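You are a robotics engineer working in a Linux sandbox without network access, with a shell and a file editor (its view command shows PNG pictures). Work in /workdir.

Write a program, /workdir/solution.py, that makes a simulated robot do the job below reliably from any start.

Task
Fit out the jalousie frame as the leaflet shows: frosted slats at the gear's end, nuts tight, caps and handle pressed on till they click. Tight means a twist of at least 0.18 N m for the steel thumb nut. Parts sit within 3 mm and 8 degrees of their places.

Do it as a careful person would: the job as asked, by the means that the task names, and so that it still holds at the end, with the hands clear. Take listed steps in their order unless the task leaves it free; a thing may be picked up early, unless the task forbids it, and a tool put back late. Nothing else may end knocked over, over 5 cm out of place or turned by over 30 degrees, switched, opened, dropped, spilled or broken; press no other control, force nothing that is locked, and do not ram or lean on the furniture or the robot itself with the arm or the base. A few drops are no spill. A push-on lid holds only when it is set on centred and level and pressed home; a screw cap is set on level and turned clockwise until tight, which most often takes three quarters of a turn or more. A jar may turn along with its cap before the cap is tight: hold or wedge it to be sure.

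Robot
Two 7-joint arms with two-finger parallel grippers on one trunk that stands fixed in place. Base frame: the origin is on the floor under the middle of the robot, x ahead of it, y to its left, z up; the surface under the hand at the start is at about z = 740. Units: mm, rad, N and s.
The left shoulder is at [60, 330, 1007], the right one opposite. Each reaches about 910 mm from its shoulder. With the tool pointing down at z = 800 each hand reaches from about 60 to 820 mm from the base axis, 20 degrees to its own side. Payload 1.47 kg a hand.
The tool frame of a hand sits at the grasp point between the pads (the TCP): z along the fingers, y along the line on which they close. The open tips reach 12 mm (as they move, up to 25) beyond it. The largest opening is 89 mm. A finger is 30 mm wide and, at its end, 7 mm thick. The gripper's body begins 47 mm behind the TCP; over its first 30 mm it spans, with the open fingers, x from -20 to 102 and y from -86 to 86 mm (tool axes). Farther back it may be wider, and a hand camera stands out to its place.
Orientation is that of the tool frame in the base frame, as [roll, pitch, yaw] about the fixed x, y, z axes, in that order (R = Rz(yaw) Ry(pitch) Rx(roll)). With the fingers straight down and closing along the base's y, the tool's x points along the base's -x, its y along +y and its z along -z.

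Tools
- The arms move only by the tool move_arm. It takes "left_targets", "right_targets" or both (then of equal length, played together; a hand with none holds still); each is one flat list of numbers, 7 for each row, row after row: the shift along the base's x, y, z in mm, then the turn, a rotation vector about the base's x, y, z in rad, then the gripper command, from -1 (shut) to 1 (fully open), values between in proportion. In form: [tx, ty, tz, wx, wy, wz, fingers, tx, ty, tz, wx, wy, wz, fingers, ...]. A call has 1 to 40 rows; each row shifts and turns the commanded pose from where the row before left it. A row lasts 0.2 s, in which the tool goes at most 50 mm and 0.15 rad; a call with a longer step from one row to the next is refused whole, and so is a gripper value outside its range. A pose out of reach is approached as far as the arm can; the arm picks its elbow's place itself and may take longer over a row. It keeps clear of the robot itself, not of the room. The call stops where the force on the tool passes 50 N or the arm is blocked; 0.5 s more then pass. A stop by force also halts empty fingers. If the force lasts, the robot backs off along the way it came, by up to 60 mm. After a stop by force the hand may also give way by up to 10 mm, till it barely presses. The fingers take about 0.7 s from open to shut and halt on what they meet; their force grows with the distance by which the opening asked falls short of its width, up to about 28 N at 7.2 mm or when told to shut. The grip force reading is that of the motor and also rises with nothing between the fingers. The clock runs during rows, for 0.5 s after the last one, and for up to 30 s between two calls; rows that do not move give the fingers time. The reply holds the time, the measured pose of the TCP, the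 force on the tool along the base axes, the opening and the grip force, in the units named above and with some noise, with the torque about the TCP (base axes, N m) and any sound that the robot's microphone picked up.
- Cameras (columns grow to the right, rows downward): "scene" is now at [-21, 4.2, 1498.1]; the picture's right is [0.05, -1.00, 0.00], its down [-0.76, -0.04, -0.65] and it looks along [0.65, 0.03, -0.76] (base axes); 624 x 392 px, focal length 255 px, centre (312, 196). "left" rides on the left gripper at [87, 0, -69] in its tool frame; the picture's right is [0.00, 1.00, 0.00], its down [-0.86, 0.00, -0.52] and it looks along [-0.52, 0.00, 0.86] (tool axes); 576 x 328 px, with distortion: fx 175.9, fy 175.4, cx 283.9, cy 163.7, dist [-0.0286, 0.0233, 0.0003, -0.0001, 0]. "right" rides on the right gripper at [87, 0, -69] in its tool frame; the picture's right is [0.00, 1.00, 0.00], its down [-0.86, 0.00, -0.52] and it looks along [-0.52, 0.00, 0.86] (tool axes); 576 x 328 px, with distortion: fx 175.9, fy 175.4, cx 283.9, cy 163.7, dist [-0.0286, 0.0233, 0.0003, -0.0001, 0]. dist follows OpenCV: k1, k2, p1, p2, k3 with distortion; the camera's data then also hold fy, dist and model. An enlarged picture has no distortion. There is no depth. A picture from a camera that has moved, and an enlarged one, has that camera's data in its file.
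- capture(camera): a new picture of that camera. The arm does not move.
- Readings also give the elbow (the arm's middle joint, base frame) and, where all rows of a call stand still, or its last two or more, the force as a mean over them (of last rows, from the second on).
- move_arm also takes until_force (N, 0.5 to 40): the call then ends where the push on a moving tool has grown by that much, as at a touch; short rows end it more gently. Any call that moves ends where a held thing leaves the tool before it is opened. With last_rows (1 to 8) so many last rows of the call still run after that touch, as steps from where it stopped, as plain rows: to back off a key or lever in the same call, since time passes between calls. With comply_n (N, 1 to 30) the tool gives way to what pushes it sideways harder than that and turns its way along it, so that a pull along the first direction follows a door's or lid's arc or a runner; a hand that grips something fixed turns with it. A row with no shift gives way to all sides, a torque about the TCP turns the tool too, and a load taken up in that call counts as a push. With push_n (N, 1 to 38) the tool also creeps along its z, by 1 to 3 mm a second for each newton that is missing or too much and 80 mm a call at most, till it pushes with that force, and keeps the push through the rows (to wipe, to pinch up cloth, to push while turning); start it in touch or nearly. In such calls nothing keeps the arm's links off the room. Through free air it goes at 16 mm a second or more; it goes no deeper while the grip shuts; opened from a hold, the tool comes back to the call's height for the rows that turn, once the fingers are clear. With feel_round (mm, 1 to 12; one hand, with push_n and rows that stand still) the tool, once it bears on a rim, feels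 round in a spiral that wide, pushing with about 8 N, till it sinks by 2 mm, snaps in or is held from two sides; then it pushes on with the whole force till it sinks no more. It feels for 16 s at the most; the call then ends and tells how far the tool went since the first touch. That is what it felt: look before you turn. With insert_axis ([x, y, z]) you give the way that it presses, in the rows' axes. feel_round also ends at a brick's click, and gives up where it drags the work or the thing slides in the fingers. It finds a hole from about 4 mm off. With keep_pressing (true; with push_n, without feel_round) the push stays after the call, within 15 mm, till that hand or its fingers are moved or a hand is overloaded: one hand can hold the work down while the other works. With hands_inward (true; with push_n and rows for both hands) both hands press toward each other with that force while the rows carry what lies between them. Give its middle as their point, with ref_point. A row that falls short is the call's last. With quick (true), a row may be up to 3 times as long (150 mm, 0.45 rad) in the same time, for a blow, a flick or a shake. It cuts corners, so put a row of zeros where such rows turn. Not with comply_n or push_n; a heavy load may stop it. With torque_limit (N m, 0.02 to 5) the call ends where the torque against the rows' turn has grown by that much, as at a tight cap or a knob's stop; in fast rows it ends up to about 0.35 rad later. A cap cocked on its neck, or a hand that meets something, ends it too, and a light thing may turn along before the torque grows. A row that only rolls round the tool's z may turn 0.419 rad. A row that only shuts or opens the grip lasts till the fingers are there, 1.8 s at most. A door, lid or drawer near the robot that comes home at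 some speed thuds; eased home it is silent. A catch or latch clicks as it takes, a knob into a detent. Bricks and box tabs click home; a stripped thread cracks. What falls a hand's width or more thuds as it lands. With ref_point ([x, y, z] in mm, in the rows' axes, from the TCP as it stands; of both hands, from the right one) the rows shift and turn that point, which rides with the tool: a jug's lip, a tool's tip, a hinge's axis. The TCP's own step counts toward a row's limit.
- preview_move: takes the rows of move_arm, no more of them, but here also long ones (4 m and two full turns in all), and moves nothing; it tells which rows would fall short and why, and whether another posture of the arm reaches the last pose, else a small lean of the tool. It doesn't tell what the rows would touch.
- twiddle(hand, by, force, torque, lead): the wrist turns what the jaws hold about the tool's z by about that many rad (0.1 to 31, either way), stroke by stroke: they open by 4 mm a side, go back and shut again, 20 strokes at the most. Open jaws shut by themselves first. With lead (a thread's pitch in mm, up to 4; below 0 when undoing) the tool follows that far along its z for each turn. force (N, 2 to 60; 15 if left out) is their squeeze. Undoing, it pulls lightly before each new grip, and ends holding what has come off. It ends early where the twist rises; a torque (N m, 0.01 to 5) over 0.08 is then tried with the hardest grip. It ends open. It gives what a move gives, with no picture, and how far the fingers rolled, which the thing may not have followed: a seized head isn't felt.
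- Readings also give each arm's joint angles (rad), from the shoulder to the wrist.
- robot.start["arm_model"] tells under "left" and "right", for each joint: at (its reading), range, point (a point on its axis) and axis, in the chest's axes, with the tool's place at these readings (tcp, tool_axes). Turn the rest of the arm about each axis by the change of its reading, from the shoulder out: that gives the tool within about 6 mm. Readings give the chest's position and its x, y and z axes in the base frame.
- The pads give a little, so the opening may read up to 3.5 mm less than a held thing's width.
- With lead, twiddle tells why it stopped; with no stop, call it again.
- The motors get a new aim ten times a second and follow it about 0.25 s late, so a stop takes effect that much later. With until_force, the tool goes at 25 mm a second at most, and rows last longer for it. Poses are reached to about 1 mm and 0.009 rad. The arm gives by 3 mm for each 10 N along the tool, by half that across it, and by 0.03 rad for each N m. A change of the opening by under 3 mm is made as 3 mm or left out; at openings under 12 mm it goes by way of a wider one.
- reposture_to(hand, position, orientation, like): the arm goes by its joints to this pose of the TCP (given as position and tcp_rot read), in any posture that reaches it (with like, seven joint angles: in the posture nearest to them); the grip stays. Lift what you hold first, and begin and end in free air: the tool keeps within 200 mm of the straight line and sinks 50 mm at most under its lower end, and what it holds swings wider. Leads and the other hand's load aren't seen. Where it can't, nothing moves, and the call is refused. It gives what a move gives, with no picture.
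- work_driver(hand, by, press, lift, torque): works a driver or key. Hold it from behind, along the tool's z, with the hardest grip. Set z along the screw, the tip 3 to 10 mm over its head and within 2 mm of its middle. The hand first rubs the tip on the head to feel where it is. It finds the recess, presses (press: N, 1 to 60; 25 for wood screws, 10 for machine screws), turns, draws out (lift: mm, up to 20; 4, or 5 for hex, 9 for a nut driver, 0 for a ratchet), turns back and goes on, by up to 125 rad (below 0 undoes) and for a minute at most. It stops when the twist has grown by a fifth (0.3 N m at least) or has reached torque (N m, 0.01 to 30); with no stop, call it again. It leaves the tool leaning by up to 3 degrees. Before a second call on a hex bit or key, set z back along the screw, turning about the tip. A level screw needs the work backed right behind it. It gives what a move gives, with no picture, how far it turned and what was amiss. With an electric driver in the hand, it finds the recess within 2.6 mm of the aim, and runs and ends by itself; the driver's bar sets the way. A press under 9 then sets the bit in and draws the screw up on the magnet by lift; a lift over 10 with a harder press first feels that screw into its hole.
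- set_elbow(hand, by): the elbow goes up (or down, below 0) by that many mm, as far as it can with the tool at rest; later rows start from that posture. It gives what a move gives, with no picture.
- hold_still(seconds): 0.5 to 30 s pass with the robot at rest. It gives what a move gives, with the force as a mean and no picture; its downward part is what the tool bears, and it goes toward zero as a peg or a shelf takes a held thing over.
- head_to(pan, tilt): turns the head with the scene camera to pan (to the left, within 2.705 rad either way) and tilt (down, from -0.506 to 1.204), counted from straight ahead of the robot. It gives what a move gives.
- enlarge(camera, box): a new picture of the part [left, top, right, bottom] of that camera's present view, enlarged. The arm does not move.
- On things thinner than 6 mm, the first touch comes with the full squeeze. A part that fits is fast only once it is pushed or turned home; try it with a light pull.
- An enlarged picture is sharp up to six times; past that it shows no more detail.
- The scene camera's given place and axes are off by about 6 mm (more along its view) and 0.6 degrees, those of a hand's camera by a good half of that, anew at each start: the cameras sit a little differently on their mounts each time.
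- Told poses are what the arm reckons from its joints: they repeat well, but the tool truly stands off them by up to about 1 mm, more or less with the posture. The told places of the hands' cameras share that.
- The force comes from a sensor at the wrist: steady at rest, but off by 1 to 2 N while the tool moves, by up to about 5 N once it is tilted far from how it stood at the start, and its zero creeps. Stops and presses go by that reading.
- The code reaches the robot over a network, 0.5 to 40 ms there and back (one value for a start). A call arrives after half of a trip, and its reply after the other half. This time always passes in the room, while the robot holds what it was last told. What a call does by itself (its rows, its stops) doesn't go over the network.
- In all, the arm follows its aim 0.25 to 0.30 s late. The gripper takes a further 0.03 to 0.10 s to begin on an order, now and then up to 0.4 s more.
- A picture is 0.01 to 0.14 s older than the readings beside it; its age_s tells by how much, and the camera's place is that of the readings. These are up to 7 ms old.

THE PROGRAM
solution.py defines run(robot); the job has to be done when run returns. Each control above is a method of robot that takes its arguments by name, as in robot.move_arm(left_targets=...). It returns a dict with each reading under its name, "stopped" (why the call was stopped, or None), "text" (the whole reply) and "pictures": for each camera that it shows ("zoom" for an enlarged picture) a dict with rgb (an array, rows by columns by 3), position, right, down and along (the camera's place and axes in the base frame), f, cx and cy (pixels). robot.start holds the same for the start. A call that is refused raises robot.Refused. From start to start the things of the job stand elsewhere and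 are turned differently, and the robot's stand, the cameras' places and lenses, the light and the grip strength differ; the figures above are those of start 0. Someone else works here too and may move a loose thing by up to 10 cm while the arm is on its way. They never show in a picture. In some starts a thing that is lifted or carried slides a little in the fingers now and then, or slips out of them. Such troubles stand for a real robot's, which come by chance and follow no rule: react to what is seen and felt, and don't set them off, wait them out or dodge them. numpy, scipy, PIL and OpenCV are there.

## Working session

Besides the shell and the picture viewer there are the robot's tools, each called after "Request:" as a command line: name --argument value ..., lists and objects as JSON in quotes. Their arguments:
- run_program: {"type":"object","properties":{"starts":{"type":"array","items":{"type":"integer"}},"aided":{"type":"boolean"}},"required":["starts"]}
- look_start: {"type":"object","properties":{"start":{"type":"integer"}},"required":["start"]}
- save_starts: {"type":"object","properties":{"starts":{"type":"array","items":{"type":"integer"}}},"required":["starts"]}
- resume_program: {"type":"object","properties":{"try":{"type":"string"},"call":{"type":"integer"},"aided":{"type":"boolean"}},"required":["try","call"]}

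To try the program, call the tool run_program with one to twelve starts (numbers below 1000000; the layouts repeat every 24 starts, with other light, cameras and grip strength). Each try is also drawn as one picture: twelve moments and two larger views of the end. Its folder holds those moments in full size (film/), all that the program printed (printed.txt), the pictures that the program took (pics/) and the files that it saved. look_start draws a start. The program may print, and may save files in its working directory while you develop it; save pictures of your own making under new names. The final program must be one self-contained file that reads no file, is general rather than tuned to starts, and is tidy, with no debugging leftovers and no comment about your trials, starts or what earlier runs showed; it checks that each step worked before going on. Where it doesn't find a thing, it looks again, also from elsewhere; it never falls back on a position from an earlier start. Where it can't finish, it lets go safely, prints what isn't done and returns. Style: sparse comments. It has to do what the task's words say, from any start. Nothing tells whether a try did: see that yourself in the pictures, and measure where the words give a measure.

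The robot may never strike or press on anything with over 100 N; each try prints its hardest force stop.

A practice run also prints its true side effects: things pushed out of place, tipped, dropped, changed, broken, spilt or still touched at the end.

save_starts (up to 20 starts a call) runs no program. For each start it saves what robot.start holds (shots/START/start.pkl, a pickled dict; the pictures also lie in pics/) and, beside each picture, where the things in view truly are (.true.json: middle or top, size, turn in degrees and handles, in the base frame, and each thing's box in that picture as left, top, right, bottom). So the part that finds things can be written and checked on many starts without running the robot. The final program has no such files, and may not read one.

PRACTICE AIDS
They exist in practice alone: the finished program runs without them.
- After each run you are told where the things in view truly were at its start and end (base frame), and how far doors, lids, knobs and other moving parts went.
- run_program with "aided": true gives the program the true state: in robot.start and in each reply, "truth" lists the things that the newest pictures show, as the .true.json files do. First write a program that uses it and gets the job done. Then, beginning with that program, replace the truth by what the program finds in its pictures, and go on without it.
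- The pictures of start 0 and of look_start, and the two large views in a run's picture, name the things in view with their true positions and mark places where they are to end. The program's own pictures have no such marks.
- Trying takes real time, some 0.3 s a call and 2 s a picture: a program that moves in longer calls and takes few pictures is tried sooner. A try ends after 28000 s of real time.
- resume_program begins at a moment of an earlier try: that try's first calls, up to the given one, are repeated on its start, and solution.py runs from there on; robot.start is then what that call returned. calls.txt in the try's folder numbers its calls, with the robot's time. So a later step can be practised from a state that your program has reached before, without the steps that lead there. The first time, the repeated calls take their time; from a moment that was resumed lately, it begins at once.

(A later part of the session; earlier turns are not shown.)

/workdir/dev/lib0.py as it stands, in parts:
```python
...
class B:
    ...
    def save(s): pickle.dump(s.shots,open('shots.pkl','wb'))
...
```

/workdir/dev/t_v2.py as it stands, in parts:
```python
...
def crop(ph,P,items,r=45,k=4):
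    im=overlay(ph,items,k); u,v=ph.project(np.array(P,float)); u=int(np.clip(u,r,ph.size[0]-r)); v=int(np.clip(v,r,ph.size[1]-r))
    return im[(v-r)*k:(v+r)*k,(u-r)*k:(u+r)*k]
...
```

View /workdir/pics/m.png

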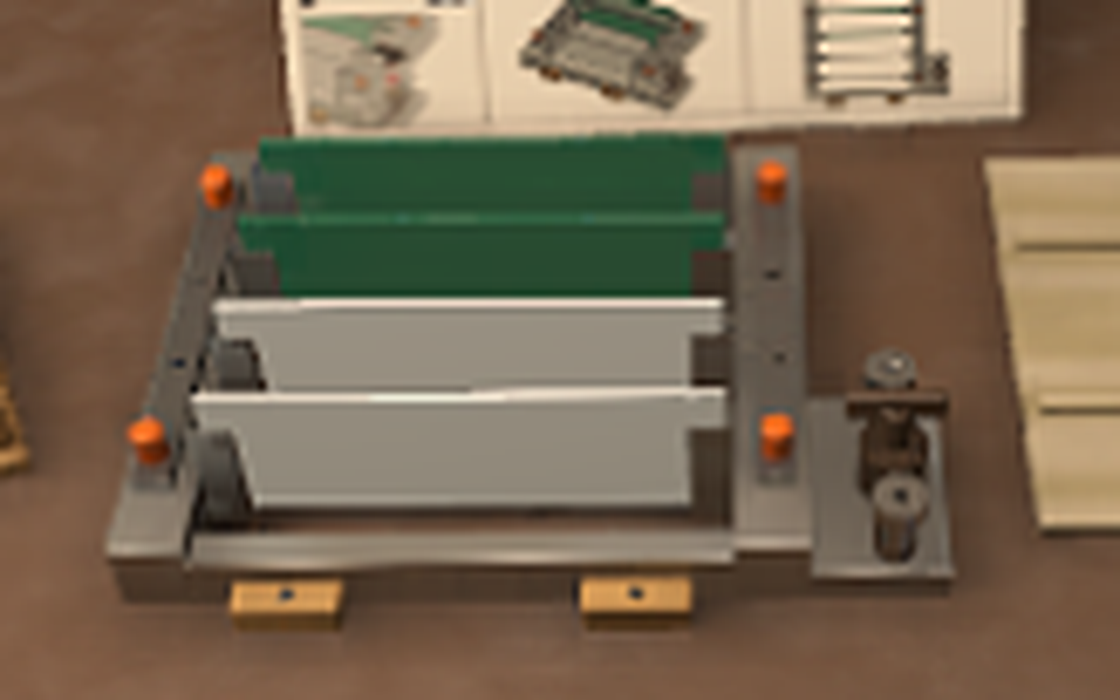

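Request:
run_program --starts '[1008,1010,1012,1017,1022,1026]'

```text
start 1008: the program ran to its end; ended at 1652 s after 828 calls; force stops 0; side effects: none; picture: runs/037_start1008/film.png
truly, at the start (base frame, mm): frosted glass slat middle [623.0, 419.0, 789.0], turned -92.0 degrees; frosted glass slat middle [723.0, 416.0, 789.0], turned -92.0 degrees; green glass slat middle [573.0, 420.0, 789.0], turned -92.0 degrees; green glass slat middle [673.0, 418.0, 789.0], turned -92.0 degrees; link bar middle [625.0, -187.0, 760.0], turned -86.0 degrees; link bar middle [629.0, -239.0, 760.0], turned -86.0 degrees; worm spindle middle [726.0, -412.0, 768.0], turned -57.0 degrees; gear housing middle [794.0, -238.0, 758.0], turned -139.0 degrees; keeper cap middle [555.0, -296.0, 758.0], turned -86.0 degrees; keeper cap middle [513.0, -299.0, 758.0], turned -86.0 degrees; keeper cap middle [651.0, -465.0, 749.0], turned 167.0 degrees; keeper cap middle [487.0, -453.0, 749.0], turned -136.0 degrees; steel thumb nut middle [598.0, -293.0, 765.0], turned -86.0 degrees; steel thumb nut middle [695.0, -326.0, 760.0], turned -20.0 degrees; tee handle middle [894.0, -311.0, 750.0], turned 169.0 degrees; fittings board middle [631.0, -265.0, 751.0], turned -86.0 degrees
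truly, at the end (base frame, mm): frosted glass slat middle [625.0, 76.0, 791.0], turned 90.0 degrees; frosted glass slat middle [565.0, 74.0, 791.0], turned 90.0 degrees; green glass slat middle [745.0, 74.0, 791.0], turned 90.0 degrees; green glass slat middle [685.0, 74.0, 791.0], turned 90.0 degrees; link bar middle [655.0, -70.0, 784.0], turned -90.0 degrees; link bar middle [655.0, 220.0, 784.0], turned 90.0 degrees; worm spindle middle [570.0, -125.0, 776.0], turned -29.0 degrees; gear housing middle [571.0, -125.0, 773.0], turned -90.0 degrees; keeper cap middle [745.0, 220.0, 798.0], turned -40.0 degrees; keeper cap middle [565.0, 220.0, 798.0], turned -41.0 degrees; keeper cap middle [745.0, -70.0, 798.0], turned -163.0 degrees; keeper cap middle [565.0, -70.0, 798.0], turned -75.0 degrees; steel thumb nut middle [610.0, -125.0, 781.0], turned -121.0 degrees; steel thumb nut middle [530.0, -125.0, 781.0], turned -175.0 degrees; tee handle middle [570.0, -125.0, 806.0], turned 90.0 degrees
The jalousie is fitted out.

start 1010: the program ran to its end; ended at 2387 s after 1083 calls; force stops 0; side effects: none; picture: runs/037_start1010/film.png
truly, at the start (base frame, mm): frosted glass slat middle [587.0, 403.0, 789.0], turned -98.0 degrees; frosted glass slat middle [686.0, 390.0, 789.0], turned -98.0 degrees; green glass slat middle [537.0, 410.0, 789.0], turned -98.0 degrees; green glass slat middle [636.0, 396.0, 789.0], turned -98.0 degrees; link bar middle [685.0, -217.0, 760.0], turned -90.0 degrees; link bar middle [685.0, -269.0, 760.0], turned -90.0 degrees; worm spindle middle [404.0, -261.0, 768.0], turned 39.0 degrees; gear housing middle [807.0, -342.0, 762.0], turned -81.0 degrees; keeper cap middle [592.0, -327.0, 758.0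], turned 156.0 degrees; keeper cap middle [453.0, -238.0, 749.0], turned 66.0 degrees; keeper cap middle [519.0, -393.0, 749.0], turned -117.0 degrees; keeper cap middle [577.0, -449.0, 749.0], turned 34.0 degrees; steel thumb nut middle [637.0, -330.0, 760.0], turned 94.0 degrees; steel thumb nut middle [664.0, -508.0, 751.0], turned -6.0 degrees; tee handle middle [747.0, -469.0, 750.0], turned 79.0 degrees; slat holder middle [612.0, 400.0, 761.0], turned -98.0 degrees
truly, at the end (base frame, mm): frosted glass slat middle [625.0, 74.0, 791.0], turned 90.0 degrees; frosted glass slat middle [565.0, 74.0, 792.0], turned 90.0 degrees; green glass slat middle [745.0, 76.0, 791.0], turned -90.0 degrees; green glass slat middle [685.0, 74.0, 791.0], turned 90.0 degrees; link bar middle [656.0, -70.0, 784.0], turned -90.0 degrees; link bar middle [655.0, 220.0, 784.0], turned 90.0 degrees; worm spindle middle [570.0, -125.0, 776.0], turned 73.0 degrees; gear housing middle [571.0, -125.0, 773.0], turned -91.0 degrees; keeper cap middle [565.0, 220.0, 798.0], turned -145.0 degrees; keeper cap middle [745.0, -70.0, 798.0], turned 125.0 degrees; keeper cap middle [565.0, -70.0, 798.0], turned 4.0 degrees; keeper cap middle [745.0, 220.0, 798.0], turned 22.0 degrees; steel thumb nut middle [610.0, -125.0, 781.0], turned -6.0 degrees; steel thumb nut middle [530.0, -125.0, 781.0], turned 79.0 degrees; tee handle middle [570.0, -125.0, 806.0], turned 90.0 degrees
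Trying again: the bar has slipped.
Trying again: the cap has slipped.
Trying again: the cap is not where it was.
Trying again: the housing has slipped.
Trying again: the nut has slipped.
Trying again: the nut is not where it was.
Trying again: the nut is not where it was.
The jalousie is fitted out.

start 1012: the program ran to its end; ended at 1746 s after 853 calls; force stops 0; side effects: none; picture: runs/037_start1012/film.png
truly, at the start (base frame, mm): frosted glass slat middle [635.0, 335.0, 789.0], turned -80.0 degrees; frosted glass slat middle [734.0, 352.0, 789.0], turned -80.0 degrees; green glass slat middle [586.0, 327.0, 789.0], turned -80.0 degrees; green glass slat middle [685.0, 344.0, 789.0], turned -80.0 degrees; link bar middle [685.0, -322.0, 760.0], turned -86.0 degrees; link bar middle [685.0, -369.0, 760.0], turned -90.0 degrees; worm spindle middle [613.0, -284.0, 751.0], turned -2.0 degrees; gear housing middle [913.0, -404.0, 753.0], turned -7.0 degrees; keeper cap middle [607.0, -420.0, 758.0], turned -90.0 degrees; keeper cap middle [490.0, -436.0, 749.0], turned -5.0 degrees; keeper cap middle [549.0, -526.0, 749.0], turned 102.0 degrees; keeper cap middle [427.0, -376.0, 749.0], turned 179.0 degrees; steel thumb nut middle [650.0, -420.0, 765.0], turned -90.0 degrees; steel thumb nut middle [641.0, -515.0, 751.0], turned -1.0 degrees; tee handle middle [677.0, -568.0, 750.0], turned 175.0 degrees
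truly, at the end (base frame, mm): frosted glass slat middle [625.0, -26.0, 791.0], turned -90.0 degrees; frosted glass slat middle [565.0, -26.0, 791.0], turned -90.0 degrees; green glass slat middle [745.0, -26.0, 791.0], turned -90.0 degrees; green glass slat middle [684.0, -26.0, 791.0], turned -90.0 degrees; link bar middle [655.0, -170.0, 784.0], turned -90.0 degrees; link bar middle [656.0, 120.0, 784.0], turned 90.0 degrees; worm spindle middle [570.0, -225.0, 776.0], turned 165.0 degrees; gear housing middle [570.0, -225.0, 773.0], turned 90.0 degrees; keeper cap middle [565.0, 120.0, 798.0], turned -135.0 degrees; keeper cap middle [745.0, -170.0, 798.0], turned 130.0 degrees; keeper cap middle [745.0, 120.0, 798.0], turned -167.0 degrees; keeper cap middle [565.0, -170.0, 798.0], turned -1.0 degrees; steel thumb nut middle [610.0, -225.0, 781.0], turned -23.0 degrees; steel thumb nut middle [530.0, -225.0, 781.0], turned -149.0 degrees; tee handle middle [570.0, -225.0, 806.0], turned 90.0 degrees
Trying again: the bar has moved.
Trying again: the bar is not where it was.
The jalousie is fitted out.

start 1017: the program ran to its end; ended at 1735 s after 845 calls; force stops 0; side effects: none; picture: runs/037_start1017/film.png
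truly, at the start (base frame, mm): frosted glass slat middle [609.0, 312.0, 789.0], turned -111.0 degrees; frosted glass slat middle [702.0, 276.0, 789.0], turned -111.0 degrees; green glass slat middle [562.0, 330.0, 789.0], turned -111.0 degrees; green glass slat middle [656.0, 294.0, 789.0], turned -111.0 degrees; link bar middle [685.0, -317.0, 760.0], turned -90.0 degrees; link bar middle [685.0, -369.0, 760.0], turned -90.0 degrees; worm spindle middle [880.0, -330.0, 768.0], turned 12.0 degrees; gear housing middle [750.0, -420.0, 762.0], turned -90.0 degrees; keeper cap middle [607.0, -420.0, 758.0], turned -90.0 degrees; keeper cap middle [466.0, -371.0, 749.0], turned 95.0 degrees; keeper cap middle [607.0, -470.0, 758.0], turned -90.0 degrees; keeper cap middle [556.0, -568.0, 749.0], turned 37.0 degrees; steel thumb nut middle [650.0, -420.0, 765.0], turned -90.0 degrees; steel thumb nut middle [678.0, -524.0, 751.0], turned -39.0 degrees; tee handle middle [682.0, -596.0, 750.0], turned -41.0 degrees; fittings board middle [685.0, -395.0, 751.0], turned -90.0 degrees
truly, at the end (base frame, mm): frosted glass slat middle [625.0, -26.0, 792.0], turned 90.0 degrees; frosted glass slat middle [566.0, -26.0, 791.0], turned 90.0 degrees; green glass slat middle [746.0, -26.0, 791.0], turned 90.0 degrees; green glass slat middle [686.0, -24.0, 791.0], turned -90.0 degrees; link bar middle [654.0, -171.0, 784.0], turned -90.0 degrees; link bar middle [656.0, 120.0, 784.0], turned 90.0 degrees; worm spindle middle [570.0, -225.0, 776.0], turned 27.0 degrees; gear housing middle [571.0, -225.0, 773.0], turned 90.0 degrees; keeper cap middle [745.0, 120.0, 798.0], turned -15.0 degrees; keeper cap middle [745.0, -170.0, 798.0], turned 80.0 degrees; keeper cap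 middle [565.0, 120.0, 798.0], turned 46.0 degrees; keeper cap middle [565.0, -170.0, 798.0], turned 112.0 degrees; steel thumb nut middle [610.0, -225.0, 781.0], turned -86.0 degrees; steel thumb nut middle [530.0, -225.0, 781.0], turned 67.0 degrees; tee handle middle [570.0, -225.0, 806.0], turned 90.0 degrees
Trying again: the cap has moved.
Trying again: the cap is not where it was.
Trying again: the nut has slipped.
The jalousie is fitted out.

start 1022: the program ran to its end; ended at 1692 s after 828 calls; force stops 0; side effects: none; picture: runs/037_start1022/film.png
truly, at the start (base frame, mm): frosted glass slat middle [686.0, 441.0, 789.0], turned -112.0 degrees; frosted glass slat middle [779.0, 404.0, 789.0], turned -112.0 degrees; green glass slat middle [639.0, 459.0, 789.0], turned -112.0 degrees; green glass slat middle [732.0, 422.0, 789.0], turned -112.0 degrees; link bar middle [685.0, -217.0, 760.0], turned -90.0 degrees; link bar middle [685.0, -269.0, 760.0], turned -90.0 degrees; worm spindle middle [493.0, -192.0, 768.0], turned -71.0 degrees; gear housing middle [849.0, -266.0, 753.0], turned -26.0 degrees; keeper cap middle [607.0, -320.0, 758.0], turned -90.0 degrees; keeper cap middle [421.0, -313.0, 749.0], turned 98.0 degrees; keeper cap middle [594.0, -479.0, 749.0], turned 125.0 degrees; keeper cap middle [505.0, -353.0, 749.0], turned 133.0 degrees; steel thumb nut middle [650.0, -320.0, 765.0], turned -90.0 degrees; steel thumb nut middle [667.0, -502.0, 751.0], turned -132.0 degrees; tee handle middle [725.0, -406.0, 752.0], turned -59.0 degrees
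truly, at the end (base frame, mm): frosted glass slat middle [624.0, 75.0, 791.0], turned 90.0 degrees; frosted glass slat middle [564.0, 76.0, 791.0], turned -90.0 degrees; green glass slat middle [745.0, 76.0, 792.0], turned -90.0 degrees; green glass slat middle [685.0, 75.0, 791.0], turned 90.0 degrees; link bar middle [655.0, -71.0, 784.0], turned -90.0 degrees; link bar middle [655.0, 220.0, 784.0], turned 90.0 degrees; worm spindle middle [570.0, -125.0, 776.0], turned -72.0 degrees; gear housing middle [571.0, -125.0, 773.0], turned -90.0 degrees; keeper cap middle [565.0, 220.0, 798.0], turned -14.0 degrees; keeper cap middle [565.0, -70.0, 798.0], turned -171.0 degrees; keeper cap middle [745.0, 220.0, 798.0], turned -175.0 degrees; keeper cap middle [745.0, -70.0, 798.0], turned -167.0 degrees; steel thumb nut middle [610.0, -125.0, 781.0], turned -162.0 degrees; steel thumb nut middle [530.0, -125.0, 781.0], turned -121.0 degrees; tee handle middle [570.0, -125.0, 806.0], turned 90.0 degrees
The jalousie is fitted out.

start 1026: the program ran to its end; ended at 1983 s after 856 calls; force stops 0; side effects: none; picture: runs/037_start1026/film.png
truly, at the start (base frame, mm): frosted glass slat middle [641.0, 384.0, 789.0], turned -73.0 degrees; frosted glass slat middle [737.0, 413.0, 789.0], turned -73.0 degrees; green glass slat middle [593.0, 370.0, 789.0], turned -73.0 degrees; green glass slat middle [689.0, 399.0, 789.0], turned -73.0 degrees; link bar middle [685.0, -217.0, 760.0], turned -90.0 degrees; link bar middle [685.0, -269.0, 760.0], turned -90.0 degrees; worm spindle middle [860.0, -451.0, 768.0], turned 178.0 degrees; gear housing middle [745.0, -139.0, 753.0], turned -18.0 degrees; keeper cap middle [607.0, -320.0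, 758.0], turned -90.0 degrees; keeper cap middle [556.0, -238.0, 758.0], turned -161.0 degrees; keeper cap middle [607.0, -370.0, 758.0], turned -90.0 degrees; keeper cap middle [471.0, -382.0, 749.0], turned 35.0 degrees; steel thumb nut middle [703.0, -338.0, 760.0], turned 145.0 degrees; steel thumb nut middle [650.0, -370.0, 765.0], turned -90.0 degrees; tee handle middle [703.0, -469.0, 750.0], turned 89.0 degrees; slat holder middle [665.0, 392.0, 761.0], turned -73.0 degrees
truly, at the end (base frame, mm): frosted glass slat middle [626.0, 75.0, 791.0], turned -90.0 degrees; frosted glass slat middle [565.0, 76.0, 791.0], turned -90.0 degrees; green glass slat middle [746.0, 76.0, 791.0], turned 90.0 degrees; green glass slat middle [686.0, 74.0, 791.0], turned -90.0 degrees; link bar middle [656.0, -70.0, 784.0], turned -90.0 degrees; link bar middle [656.0, 220.0, 784.0], turned 90.0 degrees; worm spindle middle [570.0, -125.0, 776.0], turned -151.0 degrees; gear housing middle [570.0, -125.0, 773.0], turned -89.0 degrees; keeper cap middle [745.0, 220.0, 798.0], turned 16.0 degrees; keeper cap middle [745.0, -70.0, 798.0], turned -71.0 degrees; keeper cap middle [565.0, 220.0, 798.0], turned 0.0 degrees; keeper cap middle [565.0, -70.0, 798.0], turned 140.0 degrees; steel thumb nut middle [530.0, -125.0, 781.0], turned -40.0 degrees; steel thumb nut middle [610.0, -125.0, 781.0], turned -161.0 degrees; tee handle middle [570.0, -125.0, 806.0], turned 90.0 degrees
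The jalousie is fitted out.
```

```bash
cd /workdir && for d in runs/036_* runs/037_*; do cmp -s solution.py $d/solution.py && echo "$d same" || echo "$d DIFFERS"; done; grep -nE "\.note\(|\.dump\(|open\(|pickle|truth" solution.py; grep -h "Trying" runs/036_*/printed.txt runs/037_*/printed.txt | sort | uniq -c; python3 - <<'E'
from PIL import Image, ImageDraw
import glob
ds=sorted(glob.glob('runs/036_*')+glob.glob('runs/037_*'))
M=Image.new('RGB',(3*600,4*360))
for k,d in enumerate(ds):
    im=Image.open(sorted(glob.glob(d+'/film/*'))[-1]).convert('RGB').crop((170,115,470,295)).resize((600,360),Image.LANCZOS)
    ImageDraw.Draw(im).text((4,4),d[5:],fill=(255,255,0)); M.paste(im,(k%3*600,k//3*360))
M.save('pics/m.png')
E
```

```text
runs/036_start1005 same
runs/036_start1015 same
runs/036_start1019 same
runs/036_start1021 same
runs/037_start1008 same
runs/037_start1010 same
runs/037_start1012 same
runs/037_start1017 same
runs/037_start1022 same
runs/037_start1026 same
      1 Trying again: the bar has moved.
      1 Trying again: the bar has slipped.
      1 Trying again: the bar is not where it was.
      2 Trying again: the cap has moved.
      3 Trying again: the cap has slipped.
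      4 Trying again: the cap is not where it was.
      1 Trying again: the cap was missed.
      1 Trying again: the handle was missed.
      1 Trying again: the housing has slipped.
      2 Trying again: the nut has slipped.
      2 Trying again: the nut is not where it was.
```

View /workdir/pics/m.png

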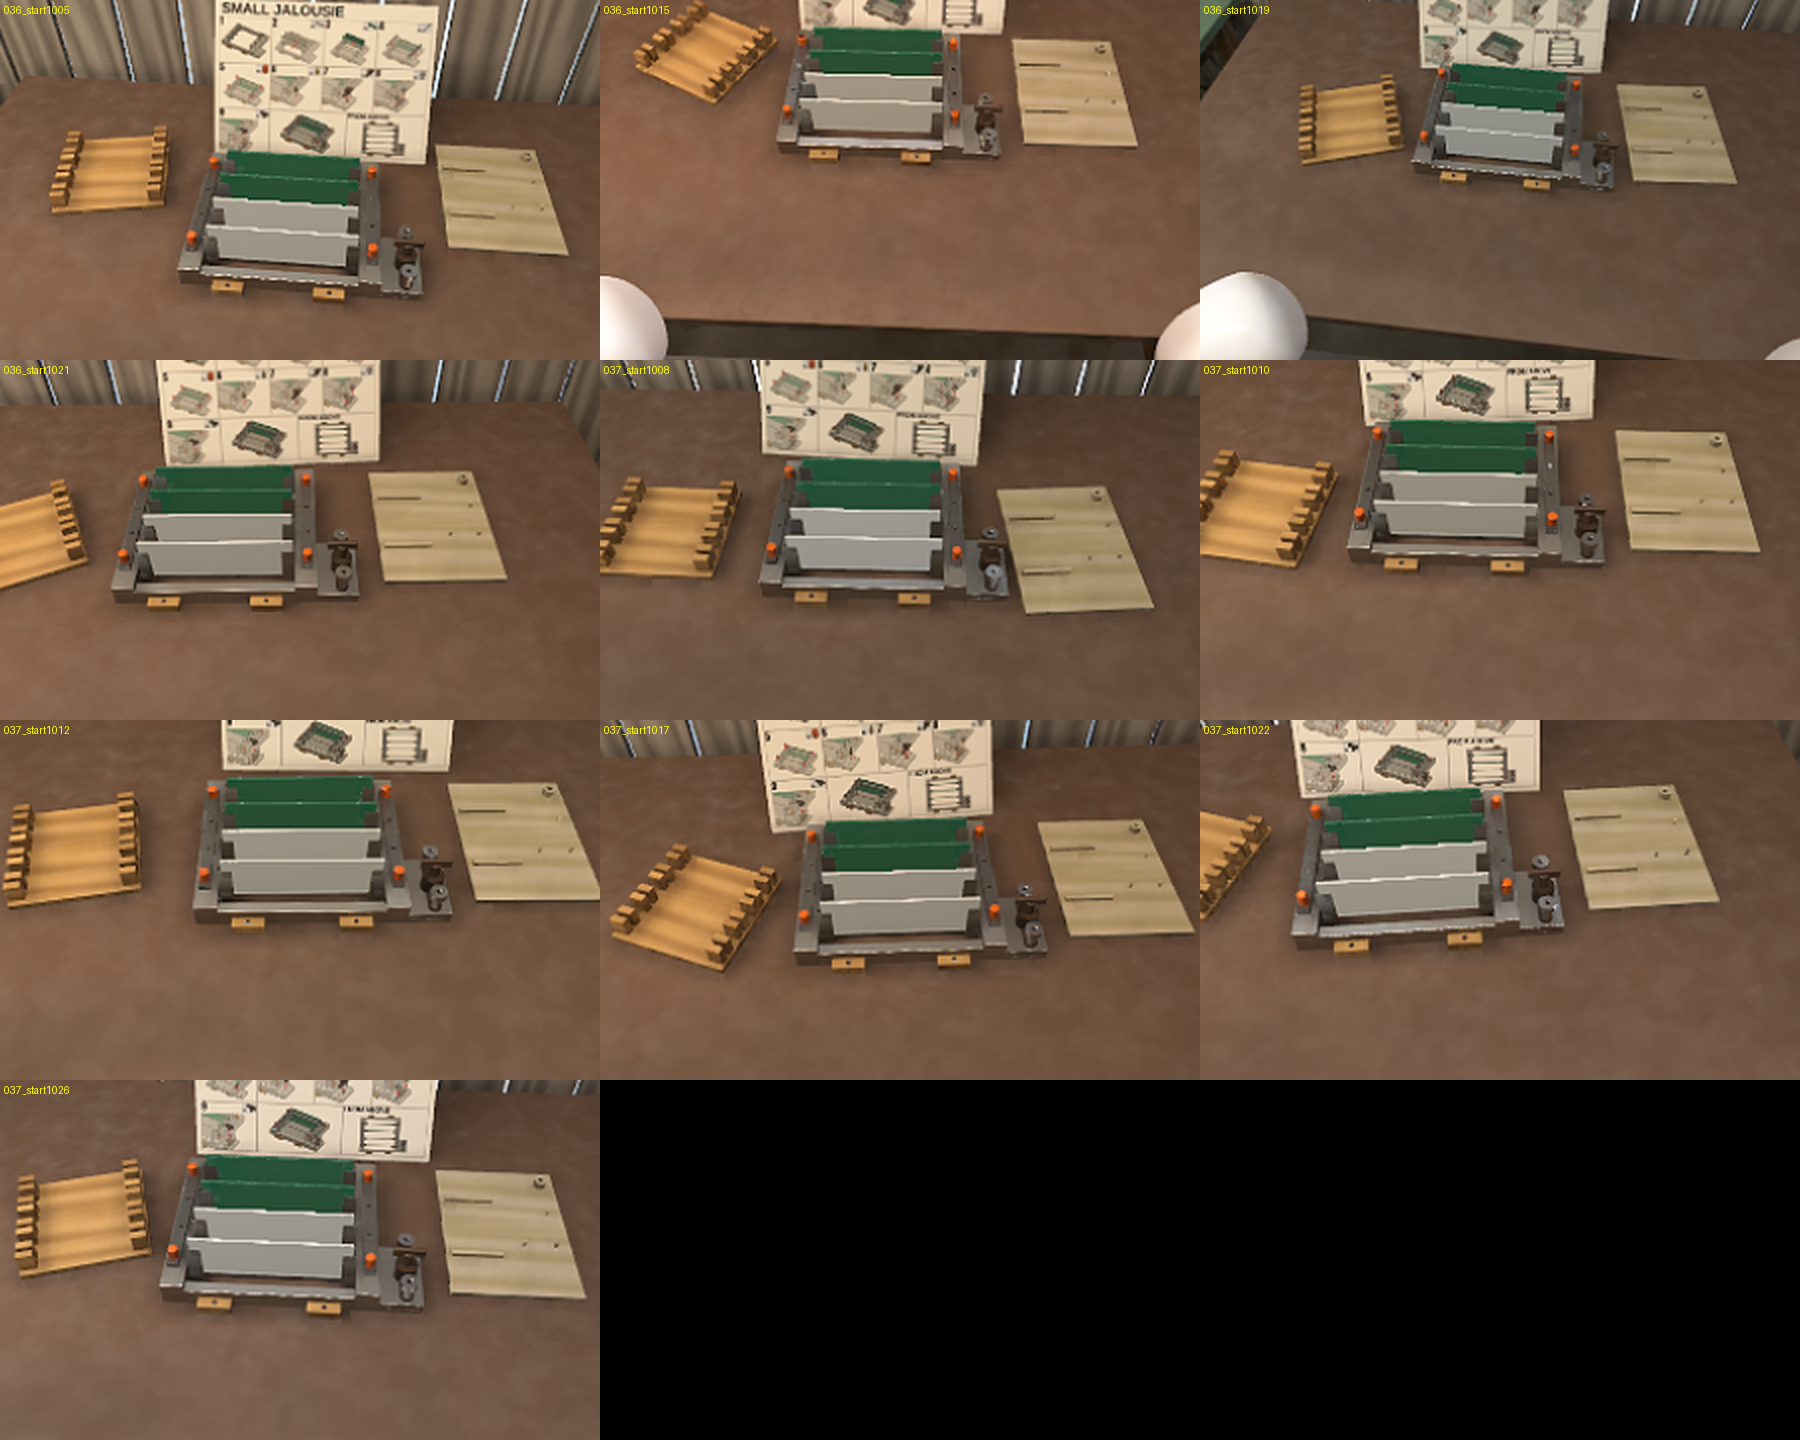

